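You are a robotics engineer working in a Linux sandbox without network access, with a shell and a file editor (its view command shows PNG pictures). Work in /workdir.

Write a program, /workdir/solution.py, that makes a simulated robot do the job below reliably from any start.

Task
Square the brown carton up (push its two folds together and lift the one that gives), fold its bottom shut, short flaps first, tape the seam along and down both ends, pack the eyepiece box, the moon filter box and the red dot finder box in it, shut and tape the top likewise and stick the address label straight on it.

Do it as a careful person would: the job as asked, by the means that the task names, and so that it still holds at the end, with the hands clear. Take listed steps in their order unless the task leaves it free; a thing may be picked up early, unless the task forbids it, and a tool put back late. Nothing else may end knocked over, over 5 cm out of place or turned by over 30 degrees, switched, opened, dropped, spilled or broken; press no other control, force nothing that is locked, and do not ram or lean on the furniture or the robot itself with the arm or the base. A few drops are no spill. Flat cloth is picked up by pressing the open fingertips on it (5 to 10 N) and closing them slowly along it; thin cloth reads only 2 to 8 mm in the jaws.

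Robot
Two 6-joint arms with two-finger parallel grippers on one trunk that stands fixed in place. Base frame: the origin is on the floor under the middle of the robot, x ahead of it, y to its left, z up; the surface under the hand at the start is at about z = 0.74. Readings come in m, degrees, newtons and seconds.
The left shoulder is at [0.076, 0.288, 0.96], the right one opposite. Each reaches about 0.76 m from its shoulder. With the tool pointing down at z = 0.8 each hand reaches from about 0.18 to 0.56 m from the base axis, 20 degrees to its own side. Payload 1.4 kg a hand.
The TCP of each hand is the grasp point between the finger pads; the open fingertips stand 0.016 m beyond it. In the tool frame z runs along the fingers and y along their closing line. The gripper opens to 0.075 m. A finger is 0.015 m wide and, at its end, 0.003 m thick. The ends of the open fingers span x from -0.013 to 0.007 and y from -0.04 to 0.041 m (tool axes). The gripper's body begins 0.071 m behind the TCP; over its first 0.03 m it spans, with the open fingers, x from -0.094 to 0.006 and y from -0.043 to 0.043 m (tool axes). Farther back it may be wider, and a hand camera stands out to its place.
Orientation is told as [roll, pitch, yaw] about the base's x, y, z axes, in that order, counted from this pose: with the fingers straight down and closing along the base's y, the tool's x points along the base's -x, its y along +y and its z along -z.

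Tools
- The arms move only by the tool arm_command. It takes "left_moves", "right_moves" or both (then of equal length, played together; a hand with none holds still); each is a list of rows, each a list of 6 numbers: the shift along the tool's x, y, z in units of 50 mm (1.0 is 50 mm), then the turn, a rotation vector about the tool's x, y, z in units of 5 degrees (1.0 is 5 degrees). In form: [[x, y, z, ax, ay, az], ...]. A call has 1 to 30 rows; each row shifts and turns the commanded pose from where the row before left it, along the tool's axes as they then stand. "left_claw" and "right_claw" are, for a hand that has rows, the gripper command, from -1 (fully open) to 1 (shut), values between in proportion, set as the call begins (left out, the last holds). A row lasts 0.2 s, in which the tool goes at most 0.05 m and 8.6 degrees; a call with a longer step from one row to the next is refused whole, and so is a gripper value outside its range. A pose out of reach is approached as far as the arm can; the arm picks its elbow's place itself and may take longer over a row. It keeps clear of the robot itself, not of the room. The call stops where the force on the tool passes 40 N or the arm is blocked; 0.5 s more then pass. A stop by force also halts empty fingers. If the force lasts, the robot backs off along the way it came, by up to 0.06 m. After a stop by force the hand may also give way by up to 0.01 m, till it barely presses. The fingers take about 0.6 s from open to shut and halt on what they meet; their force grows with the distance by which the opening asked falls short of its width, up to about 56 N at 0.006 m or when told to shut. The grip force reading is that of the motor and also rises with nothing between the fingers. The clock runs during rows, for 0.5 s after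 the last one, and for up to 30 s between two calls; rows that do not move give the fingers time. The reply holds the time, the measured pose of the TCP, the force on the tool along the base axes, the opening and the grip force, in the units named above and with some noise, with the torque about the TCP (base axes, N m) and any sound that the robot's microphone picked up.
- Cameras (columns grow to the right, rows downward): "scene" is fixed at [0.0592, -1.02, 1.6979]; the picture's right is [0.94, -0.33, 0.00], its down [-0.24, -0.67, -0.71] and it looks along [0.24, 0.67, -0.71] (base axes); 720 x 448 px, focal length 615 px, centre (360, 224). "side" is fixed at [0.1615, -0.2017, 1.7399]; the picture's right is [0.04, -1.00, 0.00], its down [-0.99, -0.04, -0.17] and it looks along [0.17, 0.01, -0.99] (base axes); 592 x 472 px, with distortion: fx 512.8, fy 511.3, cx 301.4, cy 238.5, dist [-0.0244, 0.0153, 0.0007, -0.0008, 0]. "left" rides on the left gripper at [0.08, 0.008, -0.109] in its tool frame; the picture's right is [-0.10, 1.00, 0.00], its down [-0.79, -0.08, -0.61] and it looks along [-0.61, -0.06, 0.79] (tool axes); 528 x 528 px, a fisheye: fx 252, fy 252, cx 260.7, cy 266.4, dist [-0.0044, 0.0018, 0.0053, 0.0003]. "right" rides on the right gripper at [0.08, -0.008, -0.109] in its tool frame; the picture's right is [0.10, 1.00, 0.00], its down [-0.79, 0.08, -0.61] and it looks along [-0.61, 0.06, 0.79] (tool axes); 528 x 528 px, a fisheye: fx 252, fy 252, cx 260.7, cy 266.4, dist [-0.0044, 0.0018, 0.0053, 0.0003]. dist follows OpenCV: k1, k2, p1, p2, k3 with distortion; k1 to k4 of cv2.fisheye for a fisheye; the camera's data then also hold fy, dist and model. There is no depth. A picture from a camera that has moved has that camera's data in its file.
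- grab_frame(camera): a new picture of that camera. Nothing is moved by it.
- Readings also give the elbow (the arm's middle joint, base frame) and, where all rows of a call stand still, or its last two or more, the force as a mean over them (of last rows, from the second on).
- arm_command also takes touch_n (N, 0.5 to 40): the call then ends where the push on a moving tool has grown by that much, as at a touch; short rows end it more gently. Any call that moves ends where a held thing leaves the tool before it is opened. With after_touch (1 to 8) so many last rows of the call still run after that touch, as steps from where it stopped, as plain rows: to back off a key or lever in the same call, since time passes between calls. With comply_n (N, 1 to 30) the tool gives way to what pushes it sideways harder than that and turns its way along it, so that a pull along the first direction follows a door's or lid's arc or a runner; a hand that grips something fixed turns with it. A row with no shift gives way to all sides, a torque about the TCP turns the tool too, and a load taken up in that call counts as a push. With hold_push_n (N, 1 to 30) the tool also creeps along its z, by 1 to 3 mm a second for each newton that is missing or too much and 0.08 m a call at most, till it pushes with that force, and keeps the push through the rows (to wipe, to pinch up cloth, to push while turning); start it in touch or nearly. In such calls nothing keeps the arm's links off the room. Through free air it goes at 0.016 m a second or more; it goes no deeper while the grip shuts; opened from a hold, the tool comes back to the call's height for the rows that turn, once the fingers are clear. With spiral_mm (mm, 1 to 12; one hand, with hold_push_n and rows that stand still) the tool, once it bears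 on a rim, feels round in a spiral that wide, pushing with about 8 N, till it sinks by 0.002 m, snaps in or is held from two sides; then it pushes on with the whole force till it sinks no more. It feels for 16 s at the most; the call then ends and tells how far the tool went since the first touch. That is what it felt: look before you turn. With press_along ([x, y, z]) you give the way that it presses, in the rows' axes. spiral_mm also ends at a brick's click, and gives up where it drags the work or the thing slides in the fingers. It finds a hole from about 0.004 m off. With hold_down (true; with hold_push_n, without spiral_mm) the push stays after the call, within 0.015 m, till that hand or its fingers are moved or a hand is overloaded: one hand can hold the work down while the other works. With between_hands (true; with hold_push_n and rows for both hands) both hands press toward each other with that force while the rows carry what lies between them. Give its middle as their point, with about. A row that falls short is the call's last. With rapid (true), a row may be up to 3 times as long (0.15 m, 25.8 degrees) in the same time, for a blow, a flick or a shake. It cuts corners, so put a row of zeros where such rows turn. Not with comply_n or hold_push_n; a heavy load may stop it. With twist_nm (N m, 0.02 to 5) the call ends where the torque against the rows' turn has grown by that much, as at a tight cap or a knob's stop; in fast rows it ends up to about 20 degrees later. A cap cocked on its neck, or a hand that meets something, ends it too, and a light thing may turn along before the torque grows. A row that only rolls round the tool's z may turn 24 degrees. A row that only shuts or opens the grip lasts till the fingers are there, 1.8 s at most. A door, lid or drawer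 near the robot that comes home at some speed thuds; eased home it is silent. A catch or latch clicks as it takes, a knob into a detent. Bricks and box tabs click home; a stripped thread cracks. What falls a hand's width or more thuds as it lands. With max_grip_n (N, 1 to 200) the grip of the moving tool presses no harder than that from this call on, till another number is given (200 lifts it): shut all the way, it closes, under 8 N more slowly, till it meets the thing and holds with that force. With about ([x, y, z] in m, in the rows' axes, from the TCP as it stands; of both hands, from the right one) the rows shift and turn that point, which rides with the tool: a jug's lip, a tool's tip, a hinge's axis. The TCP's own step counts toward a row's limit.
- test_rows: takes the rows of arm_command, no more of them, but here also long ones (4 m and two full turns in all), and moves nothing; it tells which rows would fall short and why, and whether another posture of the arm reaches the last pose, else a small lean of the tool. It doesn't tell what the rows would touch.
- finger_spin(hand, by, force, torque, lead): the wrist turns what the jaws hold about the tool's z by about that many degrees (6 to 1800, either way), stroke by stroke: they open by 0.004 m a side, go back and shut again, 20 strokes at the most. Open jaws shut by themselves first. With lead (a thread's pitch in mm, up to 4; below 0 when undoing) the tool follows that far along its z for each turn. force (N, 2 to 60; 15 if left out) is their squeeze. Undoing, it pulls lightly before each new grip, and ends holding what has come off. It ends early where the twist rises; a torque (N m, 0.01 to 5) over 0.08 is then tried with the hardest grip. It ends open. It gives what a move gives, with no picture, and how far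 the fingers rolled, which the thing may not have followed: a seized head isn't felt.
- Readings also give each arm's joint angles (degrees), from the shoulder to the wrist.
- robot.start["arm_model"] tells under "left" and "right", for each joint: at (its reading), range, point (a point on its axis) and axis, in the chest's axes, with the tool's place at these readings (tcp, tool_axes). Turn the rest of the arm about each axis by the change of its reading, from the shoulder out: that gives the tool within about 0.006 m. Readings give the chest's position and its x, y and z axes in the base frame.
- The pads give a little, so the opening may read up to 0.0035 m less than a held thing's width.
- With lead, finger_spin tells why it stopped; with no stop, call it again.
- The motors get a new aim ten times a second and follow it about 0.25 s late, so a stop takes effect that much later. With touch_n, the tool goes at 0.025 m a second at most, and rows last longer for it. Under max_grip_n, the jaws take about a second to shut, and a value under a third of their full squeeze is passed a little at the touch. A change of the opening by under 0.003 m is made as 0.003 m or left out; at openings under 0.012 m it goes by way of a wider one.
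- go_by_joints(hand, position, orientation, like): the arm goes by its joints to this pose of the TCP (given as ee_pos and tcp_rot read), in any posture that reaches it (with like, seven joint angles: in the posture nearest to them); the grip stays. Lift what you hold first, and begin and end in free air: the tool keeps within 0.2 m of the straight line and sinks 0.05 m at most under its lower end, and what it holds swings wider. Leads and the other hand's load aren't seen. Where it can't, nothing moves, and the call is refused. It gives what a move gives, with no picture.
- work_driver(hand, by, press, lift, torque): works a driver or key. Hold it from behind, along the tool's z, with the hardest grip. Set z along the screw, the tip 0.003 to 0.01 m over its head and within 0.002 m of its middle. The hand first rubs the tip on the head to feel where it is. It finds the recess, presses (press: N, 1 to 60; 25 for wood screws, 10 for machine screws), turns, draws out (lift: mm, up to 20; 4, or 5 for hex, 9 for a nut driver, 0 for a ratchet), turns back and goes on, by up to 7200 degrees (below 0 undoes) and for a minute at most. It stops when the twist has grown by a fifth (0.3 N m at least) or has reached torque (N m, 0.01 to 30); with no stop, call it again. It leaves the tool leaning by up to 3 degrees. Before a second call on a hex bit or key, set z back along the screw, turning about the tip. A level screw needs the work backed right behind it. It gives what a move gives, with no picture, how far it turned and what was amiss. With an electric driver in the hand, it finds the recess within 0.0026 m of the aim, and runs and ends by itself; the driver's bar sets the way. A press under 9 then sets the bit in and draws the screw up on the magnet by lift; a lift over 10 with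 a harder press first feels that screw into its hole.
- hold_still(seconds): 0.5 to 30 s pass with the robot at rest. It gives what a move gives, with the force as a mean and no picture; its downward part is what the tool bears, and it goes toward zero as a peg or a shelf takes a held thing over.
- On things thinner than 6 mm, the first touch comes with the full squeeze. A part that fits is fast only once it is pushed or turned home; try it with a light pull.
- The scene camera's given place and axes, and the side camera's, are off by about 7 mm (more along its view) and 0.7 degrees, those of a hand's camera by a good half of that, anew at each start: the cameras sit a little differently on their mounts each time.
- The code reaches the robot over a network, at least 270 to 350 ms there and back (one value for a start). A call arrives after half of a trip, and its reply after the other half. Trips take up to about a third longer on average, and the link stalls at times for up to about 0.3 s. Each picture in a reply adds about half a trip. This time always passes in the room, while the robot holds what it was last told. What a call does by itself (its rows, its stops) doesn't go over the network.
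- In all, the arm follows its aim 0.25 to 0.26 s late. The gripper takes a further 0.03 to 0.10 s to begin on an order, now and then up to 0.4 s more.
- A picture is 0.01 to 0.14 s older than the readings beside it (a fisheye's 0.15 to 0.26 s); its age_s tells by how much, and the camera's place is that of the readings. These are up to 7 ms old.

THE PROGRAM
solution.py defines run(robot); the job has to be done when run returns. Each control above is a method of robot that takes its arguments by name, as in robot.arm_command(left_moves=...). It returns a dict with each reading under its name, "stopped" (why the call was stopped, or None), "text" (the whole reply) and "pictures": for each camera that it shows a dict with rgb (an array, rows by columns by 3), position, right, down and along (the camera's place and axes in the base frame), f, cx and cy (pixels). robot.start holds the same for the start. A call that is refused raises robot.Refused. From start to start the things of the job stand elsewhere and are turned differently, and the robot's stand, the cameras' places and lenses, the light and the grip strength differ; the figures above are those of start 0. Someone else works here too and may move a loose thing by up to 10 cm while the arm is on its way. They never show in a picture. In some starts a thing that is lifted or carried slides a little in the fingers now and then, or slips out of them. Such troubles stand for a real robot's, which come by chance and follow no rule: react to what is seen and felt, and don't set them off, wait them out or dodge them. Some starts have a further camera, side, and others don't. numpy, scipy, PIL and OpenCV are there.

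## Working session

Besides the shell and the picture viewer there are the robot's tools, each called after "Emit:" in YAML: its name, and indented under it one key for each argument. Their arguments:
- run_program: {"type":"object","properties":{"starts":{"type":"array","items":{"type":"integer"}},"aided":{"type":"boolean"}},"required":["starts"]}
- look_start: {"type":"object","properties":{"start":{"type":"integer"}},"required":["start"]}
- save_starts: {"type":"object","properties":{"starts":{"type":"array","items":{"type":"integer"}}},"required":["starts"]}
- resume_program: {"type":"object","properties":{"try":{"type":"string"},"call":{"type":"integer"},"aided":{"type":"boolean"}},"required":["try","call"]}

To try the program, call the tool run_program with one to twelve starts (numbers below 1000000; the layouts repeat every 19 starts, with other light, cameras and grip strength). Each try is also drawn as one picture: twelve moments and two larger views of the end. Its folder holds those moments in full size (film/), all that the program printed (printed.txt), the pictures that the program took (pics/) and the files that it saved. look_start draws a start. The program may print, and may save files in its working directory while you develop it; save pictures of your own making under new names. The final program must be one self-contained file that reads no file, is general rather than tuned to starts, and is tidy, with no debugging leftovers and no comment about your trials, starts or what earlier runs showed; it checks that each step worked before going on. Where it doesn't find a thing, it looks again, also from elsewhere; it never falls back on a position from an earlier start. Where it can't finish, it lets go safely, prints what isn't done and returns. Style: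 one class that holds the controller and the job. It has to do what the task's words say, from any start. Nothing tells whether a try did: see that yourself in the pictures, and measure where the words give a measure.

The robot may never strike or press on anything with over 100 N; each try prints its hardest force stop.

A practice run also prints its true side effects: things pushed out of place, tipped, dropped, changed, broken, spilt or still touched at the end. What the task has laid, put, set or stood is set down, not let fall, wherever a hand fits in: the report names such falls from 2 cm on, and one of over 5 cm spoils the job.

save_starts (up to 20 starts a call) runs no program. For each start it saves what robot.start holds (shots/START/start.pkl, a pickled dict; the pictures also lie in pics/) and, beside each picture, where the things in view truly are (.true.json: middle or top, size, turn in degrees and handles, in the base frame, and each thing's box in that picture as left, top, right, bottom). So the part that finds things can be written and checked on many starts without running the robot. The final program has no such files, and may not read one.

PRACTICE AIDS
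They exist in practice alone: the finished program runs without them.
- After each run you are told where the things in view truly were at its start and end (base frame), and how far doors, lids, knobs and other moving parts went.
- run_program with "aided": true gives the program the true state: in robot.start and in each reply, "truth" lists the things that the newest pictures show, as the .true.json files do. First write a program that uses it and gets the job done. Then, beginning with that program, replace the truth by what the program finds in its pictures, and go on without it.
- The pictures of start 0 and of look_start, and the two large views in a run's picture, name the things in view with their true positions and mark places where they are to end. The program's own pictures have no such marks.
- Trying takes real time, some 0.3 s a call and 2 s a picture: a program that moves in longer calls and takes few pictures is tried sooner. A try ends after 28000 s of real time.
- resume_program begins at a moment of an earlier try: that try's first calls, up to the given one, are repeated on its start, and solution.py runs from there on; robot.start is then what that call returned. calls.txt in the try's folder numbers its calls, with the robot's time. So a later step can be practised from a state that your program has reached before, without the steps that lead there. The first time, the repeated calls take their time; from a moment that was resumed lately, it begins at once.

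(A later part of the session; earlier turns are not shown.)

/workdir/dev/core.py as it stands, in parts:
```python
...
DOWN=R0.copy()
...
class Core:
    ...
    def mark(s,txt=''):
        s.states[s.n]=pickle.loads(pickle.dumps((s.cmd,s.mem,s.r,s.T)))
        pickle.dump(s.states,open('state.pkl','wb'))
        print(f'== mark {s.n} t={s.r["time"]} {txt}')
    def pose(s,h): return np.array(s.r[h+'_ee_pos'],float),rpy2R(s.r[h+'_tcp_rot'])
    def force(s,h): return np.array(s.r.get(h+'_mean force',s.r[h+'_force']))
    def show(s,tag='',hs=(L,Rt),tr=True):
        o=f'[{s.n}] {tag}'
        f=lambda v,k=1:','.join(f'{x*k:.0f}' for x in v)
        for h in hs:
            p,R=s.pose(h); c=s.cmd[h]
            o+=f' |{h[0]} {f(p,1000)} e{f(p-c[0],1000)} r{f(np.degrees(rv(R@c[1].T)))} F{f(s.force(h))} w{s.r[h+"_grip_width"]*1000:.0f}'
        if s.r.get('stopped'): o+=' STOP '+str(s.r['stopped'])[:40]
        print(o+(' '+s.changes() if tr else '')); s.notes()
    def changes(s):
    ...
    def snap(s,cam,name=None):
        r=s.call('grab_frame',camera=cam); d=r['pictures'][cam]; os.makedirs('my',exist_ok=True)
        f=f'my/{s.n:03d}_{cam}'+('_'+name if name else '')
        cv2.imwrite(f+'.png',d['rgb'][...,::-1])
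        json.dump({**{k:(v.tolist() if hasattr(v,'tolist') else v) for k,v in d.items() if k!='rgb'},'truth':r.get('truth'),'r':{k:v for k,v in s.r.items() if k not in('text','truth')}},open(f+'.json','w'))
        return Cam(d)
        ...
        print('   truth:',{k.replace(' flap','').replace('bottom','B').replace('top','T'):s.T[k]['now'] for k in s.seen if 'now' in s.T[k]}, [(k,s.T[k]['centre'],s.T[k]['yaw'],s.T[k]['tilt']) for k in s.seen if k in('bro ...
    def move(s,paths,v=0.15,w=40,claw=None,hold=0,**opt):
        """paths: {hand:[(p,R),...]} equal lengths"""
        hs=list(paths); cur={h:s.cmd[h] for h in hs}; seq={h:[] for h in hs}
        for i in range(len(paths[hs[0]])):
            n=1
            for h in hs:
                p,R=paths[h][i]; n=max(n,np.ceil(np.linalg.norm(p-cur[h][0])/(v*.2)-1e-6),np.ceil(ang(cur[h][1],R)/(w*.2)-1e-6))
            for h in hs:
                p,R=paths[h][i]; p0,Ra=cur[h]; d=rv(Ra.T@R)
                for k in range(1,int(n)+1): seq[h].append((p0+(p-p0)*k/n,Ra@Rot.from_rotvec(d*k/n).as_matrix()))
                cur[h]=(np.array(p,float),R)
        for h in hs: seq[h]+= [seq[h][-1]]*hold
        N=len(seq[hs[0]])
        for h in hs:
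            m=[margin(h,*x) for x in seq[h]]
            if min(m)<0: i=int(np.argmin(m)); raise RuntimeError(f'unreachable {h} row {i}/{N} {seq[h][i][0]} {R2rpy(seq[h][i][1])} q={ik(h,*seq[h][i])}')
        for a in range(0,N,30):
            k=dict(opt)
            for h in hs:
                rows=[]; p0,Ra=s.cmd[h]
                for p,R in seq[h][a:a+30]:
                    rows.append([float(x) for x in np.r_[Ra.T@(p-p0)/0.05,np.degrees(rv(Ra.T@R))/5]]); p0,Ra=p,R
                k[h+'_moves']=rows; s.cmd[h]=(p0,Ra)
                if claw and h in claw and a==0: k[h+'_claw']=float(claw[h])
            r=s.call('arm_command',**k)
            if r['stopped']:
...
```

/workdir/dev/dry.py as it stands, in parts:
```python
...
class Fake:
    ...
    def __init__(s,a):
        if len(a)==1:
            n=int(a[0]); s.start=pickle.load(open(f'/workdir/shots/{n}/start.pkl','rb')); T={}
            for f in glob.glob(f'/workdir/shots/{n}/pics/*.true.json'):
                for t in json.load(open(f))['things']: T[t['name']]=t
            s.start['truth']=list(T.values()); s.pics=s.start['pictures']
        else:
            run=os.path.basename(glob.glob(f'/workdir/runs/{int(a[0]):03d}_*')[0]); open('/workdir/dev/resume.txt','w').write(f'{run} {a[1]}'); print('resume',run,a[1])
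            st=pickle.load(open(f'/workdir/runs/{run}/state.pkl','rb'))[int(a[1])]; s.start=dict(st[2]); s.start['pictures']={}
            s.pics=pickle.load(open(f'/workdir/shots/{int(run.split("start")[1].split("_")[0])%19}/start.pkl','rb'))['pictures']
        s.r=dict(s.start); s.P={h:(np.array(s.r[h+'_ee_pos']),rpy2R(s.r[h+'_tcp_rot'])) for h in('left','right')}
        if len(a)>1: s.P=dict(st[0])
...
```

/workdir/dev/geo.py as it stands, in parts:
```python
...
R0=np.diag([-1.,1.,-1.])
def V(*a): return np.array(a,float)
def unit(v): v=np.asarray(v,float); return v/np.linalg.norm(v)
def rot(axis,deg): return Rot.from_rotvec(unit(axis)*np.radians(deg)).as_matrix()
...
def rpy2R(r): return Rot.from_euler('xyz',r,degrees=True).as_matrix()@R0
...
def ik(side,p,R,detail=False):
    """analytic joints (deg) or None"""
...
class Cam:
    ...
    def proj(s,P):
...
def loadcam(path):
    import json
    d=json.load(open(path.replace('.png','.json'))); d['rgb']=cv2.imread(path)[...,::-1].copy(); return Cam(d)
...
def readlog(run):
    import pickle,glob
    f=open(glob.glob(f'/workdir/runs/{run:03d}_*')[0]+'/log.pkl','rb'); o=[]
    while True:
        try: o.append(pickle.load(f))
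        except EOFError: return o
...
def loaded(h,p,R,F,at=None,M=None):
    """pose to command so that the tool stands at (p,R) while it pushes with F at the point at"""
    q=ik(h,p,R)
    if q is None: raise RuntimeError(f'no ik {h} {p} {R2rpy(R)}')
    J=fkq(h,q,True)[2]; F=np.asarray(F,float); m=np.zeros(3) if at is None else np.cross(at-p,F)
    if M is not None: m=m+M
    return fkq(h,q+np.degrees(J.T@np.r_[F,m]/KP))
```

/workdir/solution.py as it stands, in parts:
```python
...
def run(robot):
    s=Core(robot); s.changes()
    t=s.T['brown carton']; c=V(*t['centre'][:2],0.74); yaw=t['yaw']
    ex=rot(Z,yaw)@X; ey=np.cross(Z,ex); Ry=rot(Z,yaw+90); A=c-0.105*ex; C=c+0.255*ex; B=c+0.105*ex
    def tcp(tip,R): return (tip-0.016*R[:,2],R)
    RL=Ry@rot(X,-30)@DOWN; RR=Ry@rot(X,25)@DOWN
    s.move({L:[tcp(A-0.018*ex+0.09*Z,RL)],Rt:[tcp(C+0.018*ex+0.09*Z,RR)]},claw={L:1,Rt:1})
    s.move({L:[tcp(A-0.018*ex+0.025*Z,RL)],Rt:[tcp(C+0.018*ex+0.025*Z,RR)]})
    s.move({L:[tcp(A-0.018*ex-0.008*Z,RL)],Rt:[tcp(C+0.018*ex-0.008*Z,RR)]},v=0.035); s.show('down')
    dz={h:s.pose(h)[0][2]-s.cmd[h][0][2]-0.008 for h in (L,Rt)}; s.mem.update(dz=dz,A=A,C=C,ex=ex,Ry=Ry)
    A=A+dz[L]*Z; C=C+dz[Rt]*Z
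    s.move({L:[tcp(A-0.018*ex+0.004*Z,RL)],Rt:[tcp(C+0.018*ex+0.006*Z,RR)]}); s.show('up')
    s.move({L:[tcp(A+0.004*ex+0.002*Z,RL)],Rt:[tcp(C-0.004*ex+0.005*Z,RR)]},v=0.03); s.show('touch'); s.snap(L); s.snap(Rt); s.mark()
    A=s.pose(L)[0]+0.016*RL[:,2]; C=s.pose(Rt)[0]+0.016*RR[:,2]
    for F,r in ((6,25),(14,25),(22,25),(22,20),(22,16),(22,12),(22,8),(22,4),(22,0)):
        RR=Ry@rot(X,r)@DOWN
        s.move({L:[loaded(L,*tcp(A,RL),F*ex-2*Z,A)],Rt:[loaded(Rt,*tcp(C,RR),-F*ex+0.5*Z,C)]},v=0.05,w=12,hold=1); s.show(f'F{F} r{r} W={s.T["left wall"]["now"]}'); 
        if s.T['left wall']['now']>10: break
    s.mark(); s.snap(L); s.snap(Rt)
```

Emit:
run_program:
  starts: [18]
  aided: true

```text
start 18: the program crashed; ended at 0 s after 0 calls; force stops 0; side effects: none; picture: runs/010_start18/film.png
truly, at the start (base frame, m): brown carton middle [0.328, -0.139, 0.742], turned -64.0 degrees; eyepiece box middle [0.271, 0.162, 0.771], turned 39.0 degrees; brown carton inside top [0.289, -0.159, 0.818], turned -64.0 degrees; moon filter box middle [0.326, 0.206, 0.761], turned 39.0 degrees; red dot finder box middle [0.381, 0.25, 0.769], turned 39.0 degrees; address label middle [0.493, 0.209, 0.815], turned -94.0 degrees; brown carton left wall middle [0.315, -0.112, 0.748], turned to 2.0 degrees (shut 90.0, open 0.0); brown carton left bottom flap middle [0.239, -0.15, 0.748], turned to 0.0 degrees (shut 90.0, open 0.0); brown carton front bottom flap middle [0.249, -0.179, 0.742], turned to 0.0 degrees (shut 90.0, open 0.0); brown carton left top flap middle [0.391, -0.075, 0.748], turned to 0.0 degrees (shut 90.0, open 0.0); brown carton front top flap middle [0.408, -0.1, 0.742], turned to 0.0 degrees (shut 90.0, open 0.0); brown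 carton back wall middle [0.395, -0.274, 0.751], turned to 178.0 degrees (shut 90.0, open 0.0); brown carton back bottom flap middle [0.316, -0.313, 0.751], turned to 0.0 degrees (shut 90.0, open 0.0); brown carton back top flap middle [0.475, -0.234, 0.751], turned to 0.0 degrees (shut 90.0, open 0.0); brown carton right wall middle [0.409, -0.301, 0.744], turned to 2.0 degrees (shut 90.0, open 0.0); goods board middle [0.326, 0.206, 0.744], turned 39.0 degrees
truly, at the end (base frame, m): brown carton middle [0.328, -0.139, 0.742], turned -64.0 degrees; eyepiece box middle [0.271, 0.162, 0.771], turned 39.0 degrees; brown carton inside top [0.289, -0.159, 0.818], turned -64.0 degrees; moon filter box middle [0.326, 0.206, 0.761], turned 39.0 degrees; red dot finder box middle [0.381, 0.25, 0.769], turned 39.0 degrees; address label middle [0.493, 0.209, 0.815], turned -94.0 degrees; brown carton left wall middle [0.315, -0.112, 0.748], turned to 2.0 degrees (shut 90.0, open 0.0); brown carton left bottom flap middle [0.239, -0.15, 0.748], turned to 0.0 degrees (shut 90.0, open 0.0); brown carton front bottom flap middle [0.249, -0.179, 0.742], turned to 0.0 degrees (shut 90.0, open 0.0); brown carton left top flap middle [0.391, -0.075, 0.748], turned to 0.0 degrees (shut 90.0, open 0.0); brown carton front top flap middle [0.408, -0.1, 0.742], turned to 0.0 degrees (shut 90.0, open 0.0); brown carton back wall middle [0.395, -0.274, 0.751], turned to 178.0 degrees (shut 90.0, open 0.0); brown carton back bottom flap middle [0.316, -0.313, 0.751], turned to 0.0 degrees (shut 90.0, open 0.0); brown carton back top flap middle [0.475, -0.234, 0.751], turned to 0.0 degrees (shut 90.0, open 0.0); brown carton right wall middle [0.409, -0.301, 0.744], turned to 2.0 degrees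 (shut 90.0, open 0.0); goods board middle [0.326, 0.206, 0.744], turned 39.0 degrees
truly, parts that move: brown carton left wall turns from 90 (shut) to 0 (open) degrees: 2 at the start, 2 to 2 on the way, 2 at the end; brown carton left bottom flap turns from 90 (shut) to 0 (open) degrees: 0 at the start, 0 to 0 on the way, 0 at the end; brown carton front bottom flap turns from 90 (shut) to 0 (open) degrees: 0 at the start, 0 to 0 on the way, 0 at the end; brown carton left top flap turns from 90 (shut) to 0 (open) degrees: 0 at the start, 0 to 0 on the way, 0 at the end; brown carton front top flap turns from 90 (shut) to 0 (open) degrees: 0 at the start, 0 to 0 on the way, 0 at the end; brown carton back wall turns from 90 (shut) to 0 (open) degrees: 178 at the start, 178 to 178 on the way, 178 at the end; brown carton back bottom flap turns from 90 (shut) to 0 (open) degrees: 0 at the start, 0 to 0 on the way, 0 at the end; brown carton back top flap turns from 90 (shut) to 0 (open) degrees: 0 at the start, 0 to 0 on the way, 0 at the end
Traceback (most recent call last):
  File "solution.py", line 9, in run
    s.move({L:[tcp(A-0.018*ex+0.09*Z,RL)],Rt:[tcp(C+0.018*ex+0.09*Z,RR)]},claw={L:1,Rt:1})
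    ~~~~~~^^^^^^^^^^^^^^^^^^^^^^^^^^^^^^^^^^^^^^^^^^^^^^^^^^^^^^^^^^^^^^^^^^^^^^^^^^^^^^^^
  File "/workdir/dev/core.py", line 84, in move
    if min(m)<0: i=int(np.argmin(m)); raise RuntimeError(f'unreachable {h} row {i}/{N} {seq[h][i][0]} {R2rpy(seq[h][i][1])} q={ik(h,*seq[h][i])}')
                                      ^^^^^^^^^^^^^^^^^^^^^^^^^^^^^^^^^^^^^^^^^^^^^^^^^^^^^^^^^^^^^^^^^^^^^^^^^^^^^^^^^^^^^^^^^^^^^^^^^^^^^^^^^^^^
RuntimeError: unreachable right row 10/11 [ 0.451 -0.39   0.845] [25.  0. 26.] q=[-16.245  61.07   47.656  88.68   71.769 -45.059]
```

```bash
cd /workdir; sed -i 's/rot(X,25)@DOWN/rot(X,25)@rot(Y,-15)@DOWN/; s/rot(X,r)@DOWN/rot(X,r)@rot(Y,-15)@DOWN/' solution.py; sed -i 's/print(.*format_exception.*$/print(traceback.format_exception(e)[-1][-300:],[l.split("\\n")[0][-40:] for l in traceback.format_exception(e)[:-1] if "workdir" in l][1:])/' dev/dry.py; tail -2 dev/dry.py; python3 dev/dry.py 18
```

```text
except Exception as e:
    import traceback; print(traceback.format_exception(e)[-1][-300:],[l.split("\n")[0][-40:] for l in traceback.format_exception(e)[:-1] if "workdir" in l][1:])
dry ok, t= 25.1
```

Emit:
run_program:
  starts: [18]
  aided: true

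```text
start 18: the program crashed; ended at 6 s after 3 calls; force stops 0; side effects: parcel gun is still touched; picture: runs/011_start18/film.png
truly, at the start (base frame, m): brown carton middle [0.328, -0.139, 0.742], turned -64.0 degrees; eyepiece box middle [0.271, 0.162, 0.771], turned 39.0 degrees; brown carton inside top [0.289, -0.159, 0.818], turned -64.0 degrees; moon filter box middle [0.326, 0.206, 0.761], turned 39.0 degrees; red dot finder box middle [0.381, 0.25, 0.769], turned 39.0 degrees; address label middle [0.493, 0.209, 0.815], turned -94.0 degrees; brown carton left wall middle [0.315, -0.112, 0.748], turned to 2.0 degrees (shut 90.0, open 0.0); brown carton left bottom flap middle [0.239, -0.15, 0.748], turned to 0.0 degrees (shut 90.0, open 0.0); brown carton front bottom flap middle [0.249, -0.179, 0.742], turned to 0.0 degrees (shut 90.0, open 0.0); brown carton left top flap middle [0.391, -0.075, 0.748], turned to 0.0 degrees (shut 90.0, open 0.0); brown carton front top flap middle [0.408, -0.1, 0.742], turned to 0.0 degrees (shut 90.0, open 0.0); brown carton back wall middle [0.395, -0.274, 0.751], turned to 178.0 degrees (shut 90.0, open 0.0); brown carton back bottom flap middle [0.316, -0.313, 0.751], turned to 0.0 degrees (shut 90.0, open 0.0); brown carton back top flap middle [0.475, -0.234, 0.751], turned to 0.0 degrees (shut 90.0, open 0.0); brown carton right wall middle [0.409, -0.301, 0.744], turned to 2.0 degrees (shut 90.0, open 0.0); goods board middle [0.326, 0.206, 0.744], turned 39.0 degrees
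truly, at the end (base frame, m): brown carton middle [0.328, -0.139, 0.742], turned -64.0 degrees; eyepiece box middle [0.271, 0.162, 0.771], turned 39.0 degrees; brown carton inside top [0.289, -0.159, 0.818], turned -64.0 degrees; moon filter box middle [0.326, 0.206, 0.761], turned 39.0 degrees; red dot finder box middle [0.381, 0.25, 0.769], turned 39.0 degrees; address label middle [0.493, 0.209, 0.815], turned -94.0 degrees; red tape gun middle [0.394, -0.478, 0.769], turned 1.0 degrees; brown carton right wall middle [0.409, -0.301, 0.744], turned to 2.0 degrees (shut 90.0, open 0.0); brown carton left wall middle [0.315, -0.112, 0.748], turned to 2.0 degrees (shut 90.0, open 0.0); brown carton left top flap middle [0.391, -0.075, 0.748], turned to 0.0 degrees (shut 90.0, open 0.0); brown carton right bottom flap middle [0.333, -0.338, 0.744], turned to -0.0 degrees (shut 90.0, open 0.0); brown carton back wall middle [0.395, -0.274, 0.751], turned to 178.0 degrees (shut 90.0, open 0.0); brown carton left bottom flap middle [0.239, -0.15, 0.748], turned to 0.0 degrees (shut 90.0, open 0.0); brown carton back bottom flap middle [0.316, -0.313, 0.751], turned to 0.0 degrees (shut 90.0, open 0.0); brown carton front top flap middle [0.408, -0.1, 0.742], turned to 0.0 degrees (shut 90.0, open 0.0); brown carton back top flap middle [0.475, -0.234, 0.751], turned to 0.0 degrees (shut 90.0, open 0.0)
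truly, parts that move: brown carton left wall turns from 90 (shut) to 0 (open) degrees: 2 at the start, 2 to 2 on the way, 2 at the end; brown carton left bottom flap turns from 90 (shut) to 0 (open) degrees: 0 at the start, 0 to 0 on the way, 0 at the end; brown carton front bottom flap turns from 90 (shut) to 0 (open) degrees: 0 at the start, 0 to 0 on the way, 0 at the end; brown carton left top flap turns from 90 (shut) to 0 (open) degrees: 0 at the start, 0 to 0 on the way, 0 at the end; brown carton front top flap turns from 90 (shut) to 0 (open) degrees: 0 at the start, 0 to 0 on the way, 0 at the end; brown carton back wall turns from 90 (shut) to 0 (open) degrees: 178 at the start, 178 to 178 on the way, 178 at the end; brown carton back bottom flap turns from 90 (shut) to 0 (open) degrees: 0 at the start, 0 to 0 on the way, 0 at the end; brown carton back top flap turns from 90 (shut) to 0 (open) degrees: 0 at the start, 0 to 0 on the way, 0 at the end
     > left hand out of reach, approached as far as the arm can: row 1 (row 1: the arm would meet the robot's body; short by 0.005 m and 0.0 degrees)
Traceback (most recent call last):
  File "solution.py", line 11, in run
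    s.move({L:[tcp(A-0.018*ex-0.008*Z,RL)],Rt:[tcp(C+0.018*ex-0.008*Z,RR)]},v=0.035); s.show('down')
    ~~~~~~^^^^^^^^^^^^^^^^^^^^^^^^^^^^^^^^^^^^^^^^^^^^^^^^^^^^^^^^^^^^^^^^^^^^^^^^^^
  File "/workdir/dev/core.py", line 100, in move
    raise RuntimeError('out of reach')
RuntimeError: out of reach
```

```bash
cd /workdir; cat > tools/tips.py <<'E'
import sys,glob,cv2,os,numpy as np
run=glob.glob(f'/workdir/runs/{int(sys.argv[1]):03d}_*')[0]; ims=[]
for f in sorted(glob.glob(run+'/my/*left*.png')+glob.glob(run+'/my/*right*.png'))[-4:]:
    im=cv2.imread(f)[160:300,200:330]; im=cv2.resize((255*(im/255.)**0.6).astype(np.uint8),None,fx=3,fy=3,interpolation=cv2.INTER_CUBIC); cv2.putText(im,os.path.basename(f)[:-4],(5,18),0,0.6,(0,255,255),2); ims.append(im)
cv2.imwrite('/workdir/v/m.png',np.hstack(ims))
E
python3 tools/tips.py 11
```

```text
Traceback (most recent call last):
  File "/workdir/tools/tips.py", line 5, in <module>
    cv2.imwrite('/workdir/v/m.png',np.hstack(ims))
                                   ~~~~~~~~~^^^^^
ValueError: need at least one array to concatenate
```

View /workdir/v/m.png

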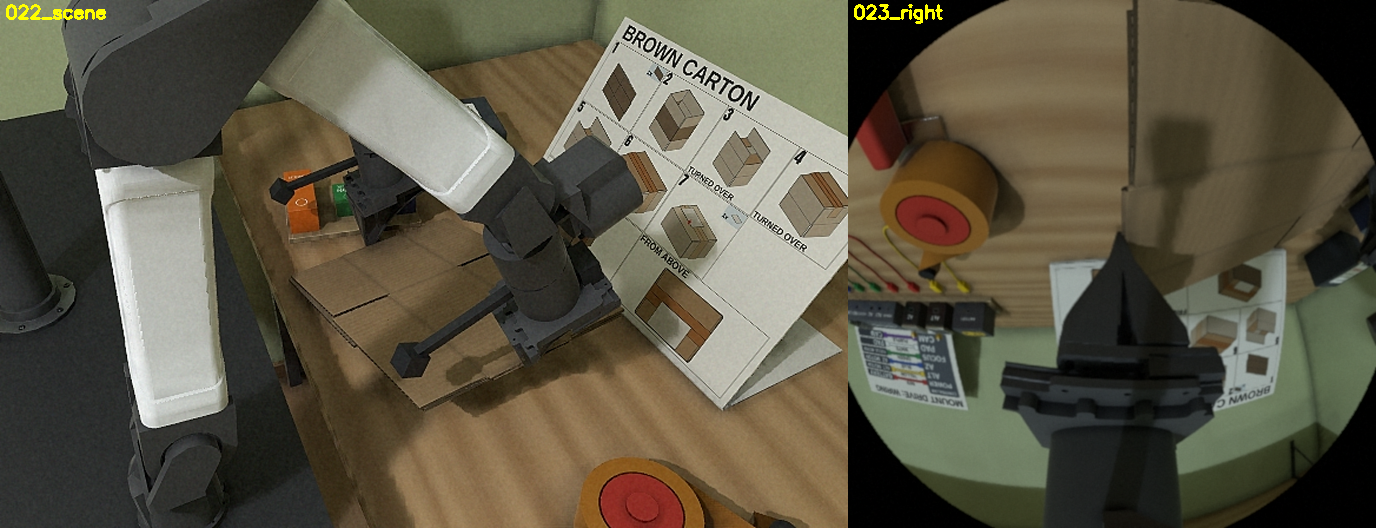

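```bash
cd /workdir; cat > dev/world.py <<'E'
from geo import *
def _line(a,b,r0,r1,n): return np.c_[np.linspace(a,b,n),np.linspace(r0,r1,n)]
def _finger():
    o=[]
    for t in np.linspace(0,1,9):
        z=0.0145-t*0.0725; th=0.003+0.023*t; x0=-0.010-0.083*t**1.25; r=th/2
        for x in np.linspace(0.007-r,x0+min(r,0.006),max(2,int(np.ceil((0.007-x0)/max(0.008,r))))): o.append([x,r,z,r if x>-0.05 else min(r,0.009)])
    return np.array(o)
FING=_finger()
BODY=np.vstack([[[x,y,-0.074,0.014] for x in np.linspace(-0.008,-0.081,5) for y in np.linspace(-0.034,0.034,5)],_line(V(-.044,0,-.1),V(-.044,0,-.17),.03,.03,5)])
CAMB=np.vstack([_line(V(-.01,0,-.121),V(.07,0,-.12),.008,.008,7),[[.088,0,-.117,.019]]])
def hand(h,p,R,w,arm=True):
    """dict of sphere arrays"""
    f=np.vstack([FING+[0,w/2,0,0],FING*[1,-1,1,1]-[0,w/2,0,0]]); c=CAMB+[0,0.008 if h=='left' else -0.008,0,0]
    T=lambda S:np.c_[p+S[:,:3]@R.T,S[:,3]]
    o={'fing':T(f),'body':T(BODY),'cam':T(c)}
    if arm:
        r=ik(h,p,R,True)
        if r is None: return o
        q,d=r; u=unit(d['w']-d['j4']); er=unit((d['sh']-V(0.06,0.3 if h=='left' else -0.3,0.96))); et=np.cross(Z,er); out=np.cross(u,et)
        fa=unit(d['j4']-d['el']); up=np.cross(fa,et); k=d['el']+0.06*rot(et,13.75)@up
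        o['wrist']=np.vstack([_line(d['w']+0.045*out,d['w']+0.072*out,.034,.034,3),_line(d['j4'],d['w']+0.05*out-0.02*u,.036,.034,4)])
        o['fore']=np.vstack([_line(k,d['j4'],.042,.034,10),_line(d['el'],k,.045,.045,2)])
        o['upper']=_line(d['sh'],d['el'],.045,.045,9)
    return o
def box(c,half,R=np.eye(3)): return ('b',np.array(c,float),np.array(half,float),R)
def cyl(c,r,hh,R=np.eye(3)): return ('c',np.array(c,float),V(r,hh),R)
def sd(S,ob):
    kind,c,half,R=ob; l=(S[:,:3]-c)@R
    d=(np.abs(l) if kind=='b' else np.c_[np.hypot(l[:,0],l[:,1]),np.abs(l[:,2])])-half
    return np.linalg.norm(np.maximum(d,0),axis=1)+np.minimum(d.max(1),0)-S[:,3]
def gun_parts(c,R):
    return {'roll':cyl(c+R@V(.036,.010,0),.052,.027,R),'handle':box(c+R@V(-.088,-.018,0),[.065,.011,.016],R),'roller':cyl(c+R@V(.1415,-.05,0),.012,.027,R),'nose':box(c+R@V(.108,-.028,0),[.03,.016,.027],R@rot(Z,-50))}
def gun_spheres(c,R):
    S=[[.036+.03*np.cos(a),.01+.03*np.sin(a),z,.022] for a in np.arange(0,6.28,.52) for z in(-.008,.008)]+[[x,-.018,0,.016] for x in np.arange(-.14,-.02,.02)]+[[.1415,-.05,z,.012] for z in(-.015,0,.015)]
    S=np.array(S); return np.c_[c+S[:,:3]@R.T,S[:,3]]
ROBOT={'plate':box([.03,0,.8175],[.13,.42,.0275]),'pole':cyl([0,0,1.2],.03,.36),'baseL':cyl([.06,.3,.9],.05,.09),'baseR':cyl([.06,-.3,.9],.05,.09)}
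def card(x,y,yaw=0):
    R=rot(Z,yaw); return box(V(x,y,.74)+R@V(.075,0,.125),[.002,.235,.146],R@rot(Y,31))
def truth_obs(T):
    o={}
    for k in('eyepiece box','moon filter box','red dot finder box','goods board','label feeder'):
        if k in T: o[k[:5]]=box(T[k]['centre'],np.array(T[k]['size'])/2,rot(Z,T[k]['yaw']))
    if 'label feeder' not in T and 'address label' in T:
        t=T['address label']; R=rot(Z,t['yaw']); o['label']=box(V(*t['centre'][:2],.777)+R@V(0,.014,0),[.06,.072,.0375],R)
    if 'red tape gun' in T and T['red tape gun']['centre'][2]<0.772: o.update(gun_parts(np.array(T['red tape gun']['centre']),rot(Z,T['red tape gun']['yaw'])))
    return o
def clear(h,p,R,w,obs,table=True,robot=True):
    H=hand(h,p,R,w); o={}
    for part,S in H.items():
        if table and part!='fing': o[part+'/table']=(S[:,2]-S[:,3]).min()-0.74
        for n,ob in list(obs.items())+(list(ROBOT.items()) if robot and part not in('upper',) else []):
            if part=='fore' and n.startswith('base'): continue
            o[part+'/'+n]=sd(S,ob).min()
    return o
def worst(o,n=2): return ' '.join(f'{k}:{v*1000:.0f}' for k,v in sorted(o.items(),key=lambda x:x[1])[:n])
def between(A,B):
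    A=np.vstack(list(A.values())) if isinstance(A,dict) else A; B=np.vstack(list(B.values())) if isinstance(B,dict) else B
    return (np.linalg.norm(A[:,None,:3]-B[None,:,:3],axis=2)-A[:,None,3]-B[None,:,3]).min()
E
cat > /tmp/t.py <<'E'
import sys,glob,json; sys.path.insert(0,'/workdir/dev')
from world import *
ims=[]
for f in ['/workdir/runs/007_start2/my/022_scene.png','/workdir/runs/005_start5/my/003_scene.png']:
    c=loadcam(f); r=json.load(open(f.replace('.png','.json')))['r']; im=(255*(c.rgb/255.)**0.7).astype(np.uint8)
    for h in('left','right'):
        for S in hand(h,np.array(r[h+'_ee_pos']),rpy2R(r[h+'_tcp_rot']),0).values():
            for x in S: cv2.circle(im,tuple(c.proj(x[:3]).astype(int).tolist()),int(c.fx*x[3]/((x[:3]-c.pos)@c.R[:,2])),(255,255,0),1)
    ims.append(im)
cv2.imwrite('/workdir/v/a.png',np.hstack(ims)[...,::-1])
n,_,cmd,r=readlog(11)[-1]; T={t['name']:t for t in r['truth']}
for h in('left','right'): print(worst(clear(h,np.array(r[h+'_ee_pos']),rpy2R(r[h+'_tcp_rot']),0,truth_obs(T)),3))
E
python3 /tmp/t.py
```

```text
cam/plate:12 body/eyepi:54 body/table:73
fing/roll:0 body/roll:22 body/nose:34
```

View /workdir/v/a.png

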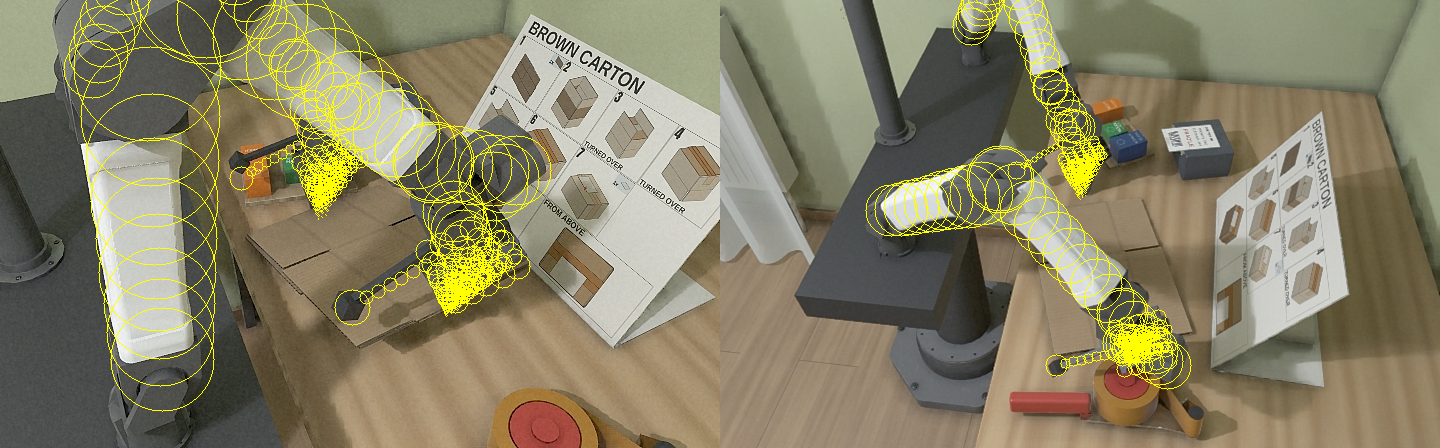

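```bash
cd /workdir
python3 - <<'E'
t=open('/workdir/dev/core.py').read()
t=t.replace("from geo import *","from world import *")
t=t.replace("""        for a in range(0,N,30):
""","""            obs={**truth_obs(s.T),**s.mem.get('obs',{})}
            for k_ in s.mem.get('ignore',()): obs.pop(k_,None)
            wd=s.r[h+'_grip_width'] if not claw or h not in claw else (1-claw[h])*0.0375
            if chk:
                o={}
                for x in seq[h][::-2]:
                    for k_,v_ in clear(h,*x,wd,obs).items(): o[k_]=min(o.get(k_,9),v_-(0.015 if k_.endswith(('plate','baseL','baseR')) else 0))
                if min(o.values())<0.004: print(f'   !! {s.n} {h} {worst(o)}')
        if chk:
            wds={h:s.r[h+'_grip_width'] for h in (L,Rt)}
            d=min(between(*[hand(h,*(seq[h][i] if h in hs else s.cmd[h]),wds[h]) for h in (L,Rt)]) for i in range(N-1,-1,-3))
            if d<0.01: print(f'   !! {s.n} arms {d*1000:.0f}')
        for a in range(0,N,30):
""").replace("hold=0,**opt","hold=0,chk=True,**opt")
open('/workdir/dev/core.py','w').write(t)
t=open('/workdir/dev/dry.py').read()
t=t.replace("            s.start['truth']=list","""            G={4:(.46,-.439,0),5:(.458,-.504,6),2:(.39,-.428,-6),18:(.394,-.478,1)}.get(n)
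            if G: T['red tape gun']={'name':'red tape gun','centre':[G[0],G[1],.769],'yaw':G[2],'tilt':0}
            s.start['truth']=list""")
t+="\nprint('\\n'.join(l for l in buf.getvalue().split('\\n') if '!!' in l or l.startswith('#'))[:2500])\n"
open('/workdir/dev/dry.py','w').write(t)
E
cat > solution.py <<'E'
import sys; sys.path.insert(0,'/workdir/dev')
from core import *
def run(robot):
    s=Core(robot); s.changes()
    def fr():
        t=s.T['brown carton']; c=V(*t['centre'][:2],0.74); yaw=t['yaw']
        ex=rot(Z,yaw)@X; return c-0.105*ex,c+0.255*ex,ex,rot(Z,yaw+90)
    def tcp(tip,R): return (tip-0.016*R[:,2],R)
    A,C,ex,Ry=fr(); R=Ry@rot(Y,-10)@DOWN
    pl=A+0.06*ex+0.01*Z; pr=C-0.06*ex+0.012*Z
    s.move({L:[tcp(pl+0.09*Z,R),tcp(pl+0.02*Z,R)],Rt:[tcp(pr+0.09*Z,R),tcp(pr+0.02*Z,R)]},claw={L:1,Rt:1})
    s.move({L:[tcp(pl-0.005*Z,R)],Rt:[tcp(pr-0.005*Z,R)]},v=0.03)
    d=V(-0.03,0.07,0); F=-6*Z
    s.move({L:[loaded(L,*tcp(pl,R),F)],Rt:[loaded(Rt,*tcp(pr,R),F)]},v=0.05); s.show('press')
    F=F+3*unit(d)
    s.move({L:[loaded(L,*tcp(pl+d,R),F)],Rt:[loaded(Rt,*tcp(pr+d,R),F)]},v=0.06); s.show('drag')
    s.move({L:[tcp(pl+d,R),tcp(pl+d+0.03*Z,R)],Rt:[tcp(pr+d,R),tcp(pr+d+0.03*Z,R)]},v=0.1); s.show('off')
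    if s.T['brown carton']['centre'][1]<-0.11: s.T['brown carton']['centre']=V(0.41,-0.05,0.742); s.r['truth']=[]; robot.r['truth']=[]
    s.mark()
    A,C,ex,Ry=fr()
    RL=Ry@rot(X,-25)@rot(Y,-5)@DOWN; RR=Ry@rot(X,25)@rot(Y,-10)@DOWN
    s.move({L:[tcp(A-0.018*ex+0.03*Z,RL)],Rt:[tcp(C+0.018*ex+0.03*Z,RR)]})
    s.move({L:[tcp(A-0.018*ex-0.008*Z,RL)],Rt:[tcp(C+0.018*ex-0.008*Z,RR)]},v=0.035); s.show('down')
    dz={h:s.pose(h)[0][2]-s.cmd[h][0][2]-0.008 for h in (L,Rt)}; s.mem.update(dz=dz,A=A,C=C,ex=ex,Ry=Ry)
    A=A+dz[L]*Z; C=C+dz[Rt]*Z
    s.move({L:[tcp(A-0.018*ex+0.004*Z,RL)],Rt:[tcp(C+0.018*ex+0.006*Z,RR)]}); s.show('up')
    s.move({L:[tcp(A+0.004*ex+0.001*Z,RL)],Rt:[tcp(C-0.004*ex+0.005*Z,RR)]},v=0.03); s.show('touch'); s.snap(L); s.snap(Rt); s.mark()
    A=s.pose(L)[0]+0.016*RL[:,2]; C=s.pose(Rt)[0]+0.016*RR[:,2]
    for F,r in ((6,25),(14,25),(22,25),(22,20),(22,16),(22,12),(22,8),(22,4),(22,0)):
        RR=Ry@rot(X,r)@rot(Y,-10)@DOWN
        s.move({L:[loaded(L,*tcp(A,RL),F*ex-2*Z,A)],Rt:[loaded(Rt,*tcp(C,RR),-F*ex+0.5*Z,C)]},v=0.05,w=12,hold=1,chk=False); s.show(f'F{F} r{r} W={s.T["left wall"]["now"]}'); 
        if s.T['left wall']['now']>10: break
    s.mark(); s.snap(L); s.snap(Rt)
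E
python3 dev/dry.py 4
```

```text
RuntimeError: unreachable left row 10/14 [ 0.437 -0.075  0.856] [ -0. -10.   0.] q=None
 [' "/workdir/solution.py", line 11, in run', '"/workdir/dev/core.py", line 84, in move']
```

```bash
cd /workdir; cat >> dev/world.py <<'E'
def nat(h,p,tilt=15,spin=0,side=0):
    d=np.array(p)-V(0.06,0.3 if h=='left' else -0.3,0)
    return rot(Z,np.degrees(np.arctan2(d[1],d[0])))@rot(Y,-tilt)@rot(X,side)@rot(Z,spin)@R0
def tcp(tip,R): return (tip-0.016*R[:,2],R)
E
python3 - <<'E'
t=open('/workdir/solution.py').read()
t=t.replace("""    s.move({L:[tcp(pl+0.09*Z,R),tcp(pl+0.02*Z,R)]""","""    Q=nat(L,pl,30)
    s.move({L:[tcp(pl+0.09*Z,Q),tcp(pl+0.02*Z,Q)]""").replace("tcp(pl-0.005*Z,R)","tcp(pl-0.005*Z,Q)").replace("tcp(pl,R)","tcp(pl,Q)").replace("tcp(pl+d,R)","tcp(pl+d,Q)").replace("tcp(pl+d+0.03*Z,R)","tcp(pl+d+0.03*Z,Q)")
open('/workdir/solution.py','w').write(t)
E
python3 dev/dry.py 4
```

```text
dry ok, t= 33.3
   !! 5 right fing/roll:1 body/roll:35
   !! 6 left fing/red d:-2 fing/label:7
   !! 6 right fing/roll:-23 body/roll:-2
   !! 7 left fing/red d:-2 fing/label:7
   !! 7 right fing/roll:-18 body/roll:4
   !! 8 right fing/roll:-14 body/roll:5
```

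```bash
cd /workdir; ls; cat solution.py
```

```text
dev
pics
runs
shots
solution.py
start0
tools
v
import sys; sys.path.insert(0,'/workdir/dev')
from core import *
def run(robot):
    s=Core(robot); s.changes()
    def fr():
        t=s.T['brown carton']; c=V(*t['centre'][:2],0.74); yaw=t['yaw']
        ex=rot(Z,yaw)@X; return c-0.105*ex,c+0.255*ex,ex,rot(Z,yaw+90)
    def tcp(tip,R): return (tip-0.016*R[:,2],R)
    A,C,ex,Ry=fr(); R=Ry@rot(Y,-10)@DOWN
    pl=A+0.06*ex+0.01*Z; pr=C-0.06*ex+0.012*Z
    Q=nat(L,pl,30)
    s.move({L:[tcp(pl+0.09*Z,Q),tcp(pl+0.02*Z,Q)],Rt:[tcp(pr+0.09*Z,R),tcp(pr+0.02*Z,R)]},claw={L:1,Rt:1})
    s.move({L:[tcp(pl-0.005*Z,Q)],Rt:[tcp(pr-0.005*Z,R)]},v=0.03)
    d=V(-0.03,0.07,0); F=-6*Z
    s.move({L:[loaded(L,*tcp(pl,Q),F)],Rt:[loaded(Rt,*tcp(pr,R),F)]},v=0.05); s.show('press')
    F=F+3*unit(d)
    s.move({L:[loaded(L,*tcp(pl+d,Q),F)],Rt:[loaded(Rt,*tcp(pr+d,R),F)]},v=0.06); s.show('drag')
    s.move({L:[tcp(pl+d,Q),tcp(pl+d+0.03*Z,Q)],Rt:[tcp(pr+d,R),tcp(pr+d+0.03*Z,R)]},v=0.1); s.show('off')
    if s.T['brown carton']['centre'][1]<-0.11: s.T['brown carton']['centre']=V(0.41,-0.05,0.742); s.r['truth']=[]; robot.r['truth']=[]
    s.mark()
    A,C,ex,Ry=fr()
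    RL=Ry@rot(X,-25)@rot(Y,-5)@DOWN; RR=Ry@rot(X,25)@rot(Y,-10)@DOWN
    s.move({L:[tcp(A-0.018*ex+0.03*Z,RL)],Rt:[tcp(C+0.018*ex+0.03*Z,RR)]})
    s.move({L:[tcp(A-0.018*ex-0.008*Z,RL)],Rt:[tcp(C+0.018*ex-0.008*Z,RR)]},v=0.035); s.show('down')
    dz={h:s.pose(h)[0][2]-s.cmd[h][0][2]-0.008 for h in (L,Rt)}; s.mem.update(dz=dz,A=A,C=C,ex=ex,Ry=Ry)
    A=A+dz[L]*Z; C=C+dz[Rt]*Z
    s.move({L:[tcp(A-0.018*ex+0.004*Z,RL)],Rt:[tcp(C+0.018*ex+0.006*Z,RR)]}); s.show('up')
    s.move({L:[tcp(A+0.004*ex+0.001*Z,RL)],Rt:[tcp(C-0.004*ex+0.005*Z,RR)]},v=0.03); s.show('touch'); s.snap(L); s.snap(Rt); s.mark()
    A=s.pose(L)[0]+0.016*RL[:,2]; C=s.pose(Rt)[0]+0.016*RR[:,2]
    for F,r in ((6,25),(14,25),(22,25),(22,20),(22,16),(22,12),(22,8),(22,4),(22,0)):
        RR=Ry@rot(X,r)@rot(Y,-10)@DOWN
        s.move({L:[loaded(L,*tcp(A,RL),F*ex-2*Z,A)],Rt:[loaded(Rt,*tcp(C,RR),-F*ex+0.5*Z,C)]},v=0.05,w=12,hold=1,chk=False); s.show(f'F{F} r{r} W={s.T["left wall"]["now"]}'); 
        if s.T['left wall']['now']>10: break
    s.mark(); s.snap(L); s.snap(Rt)
```

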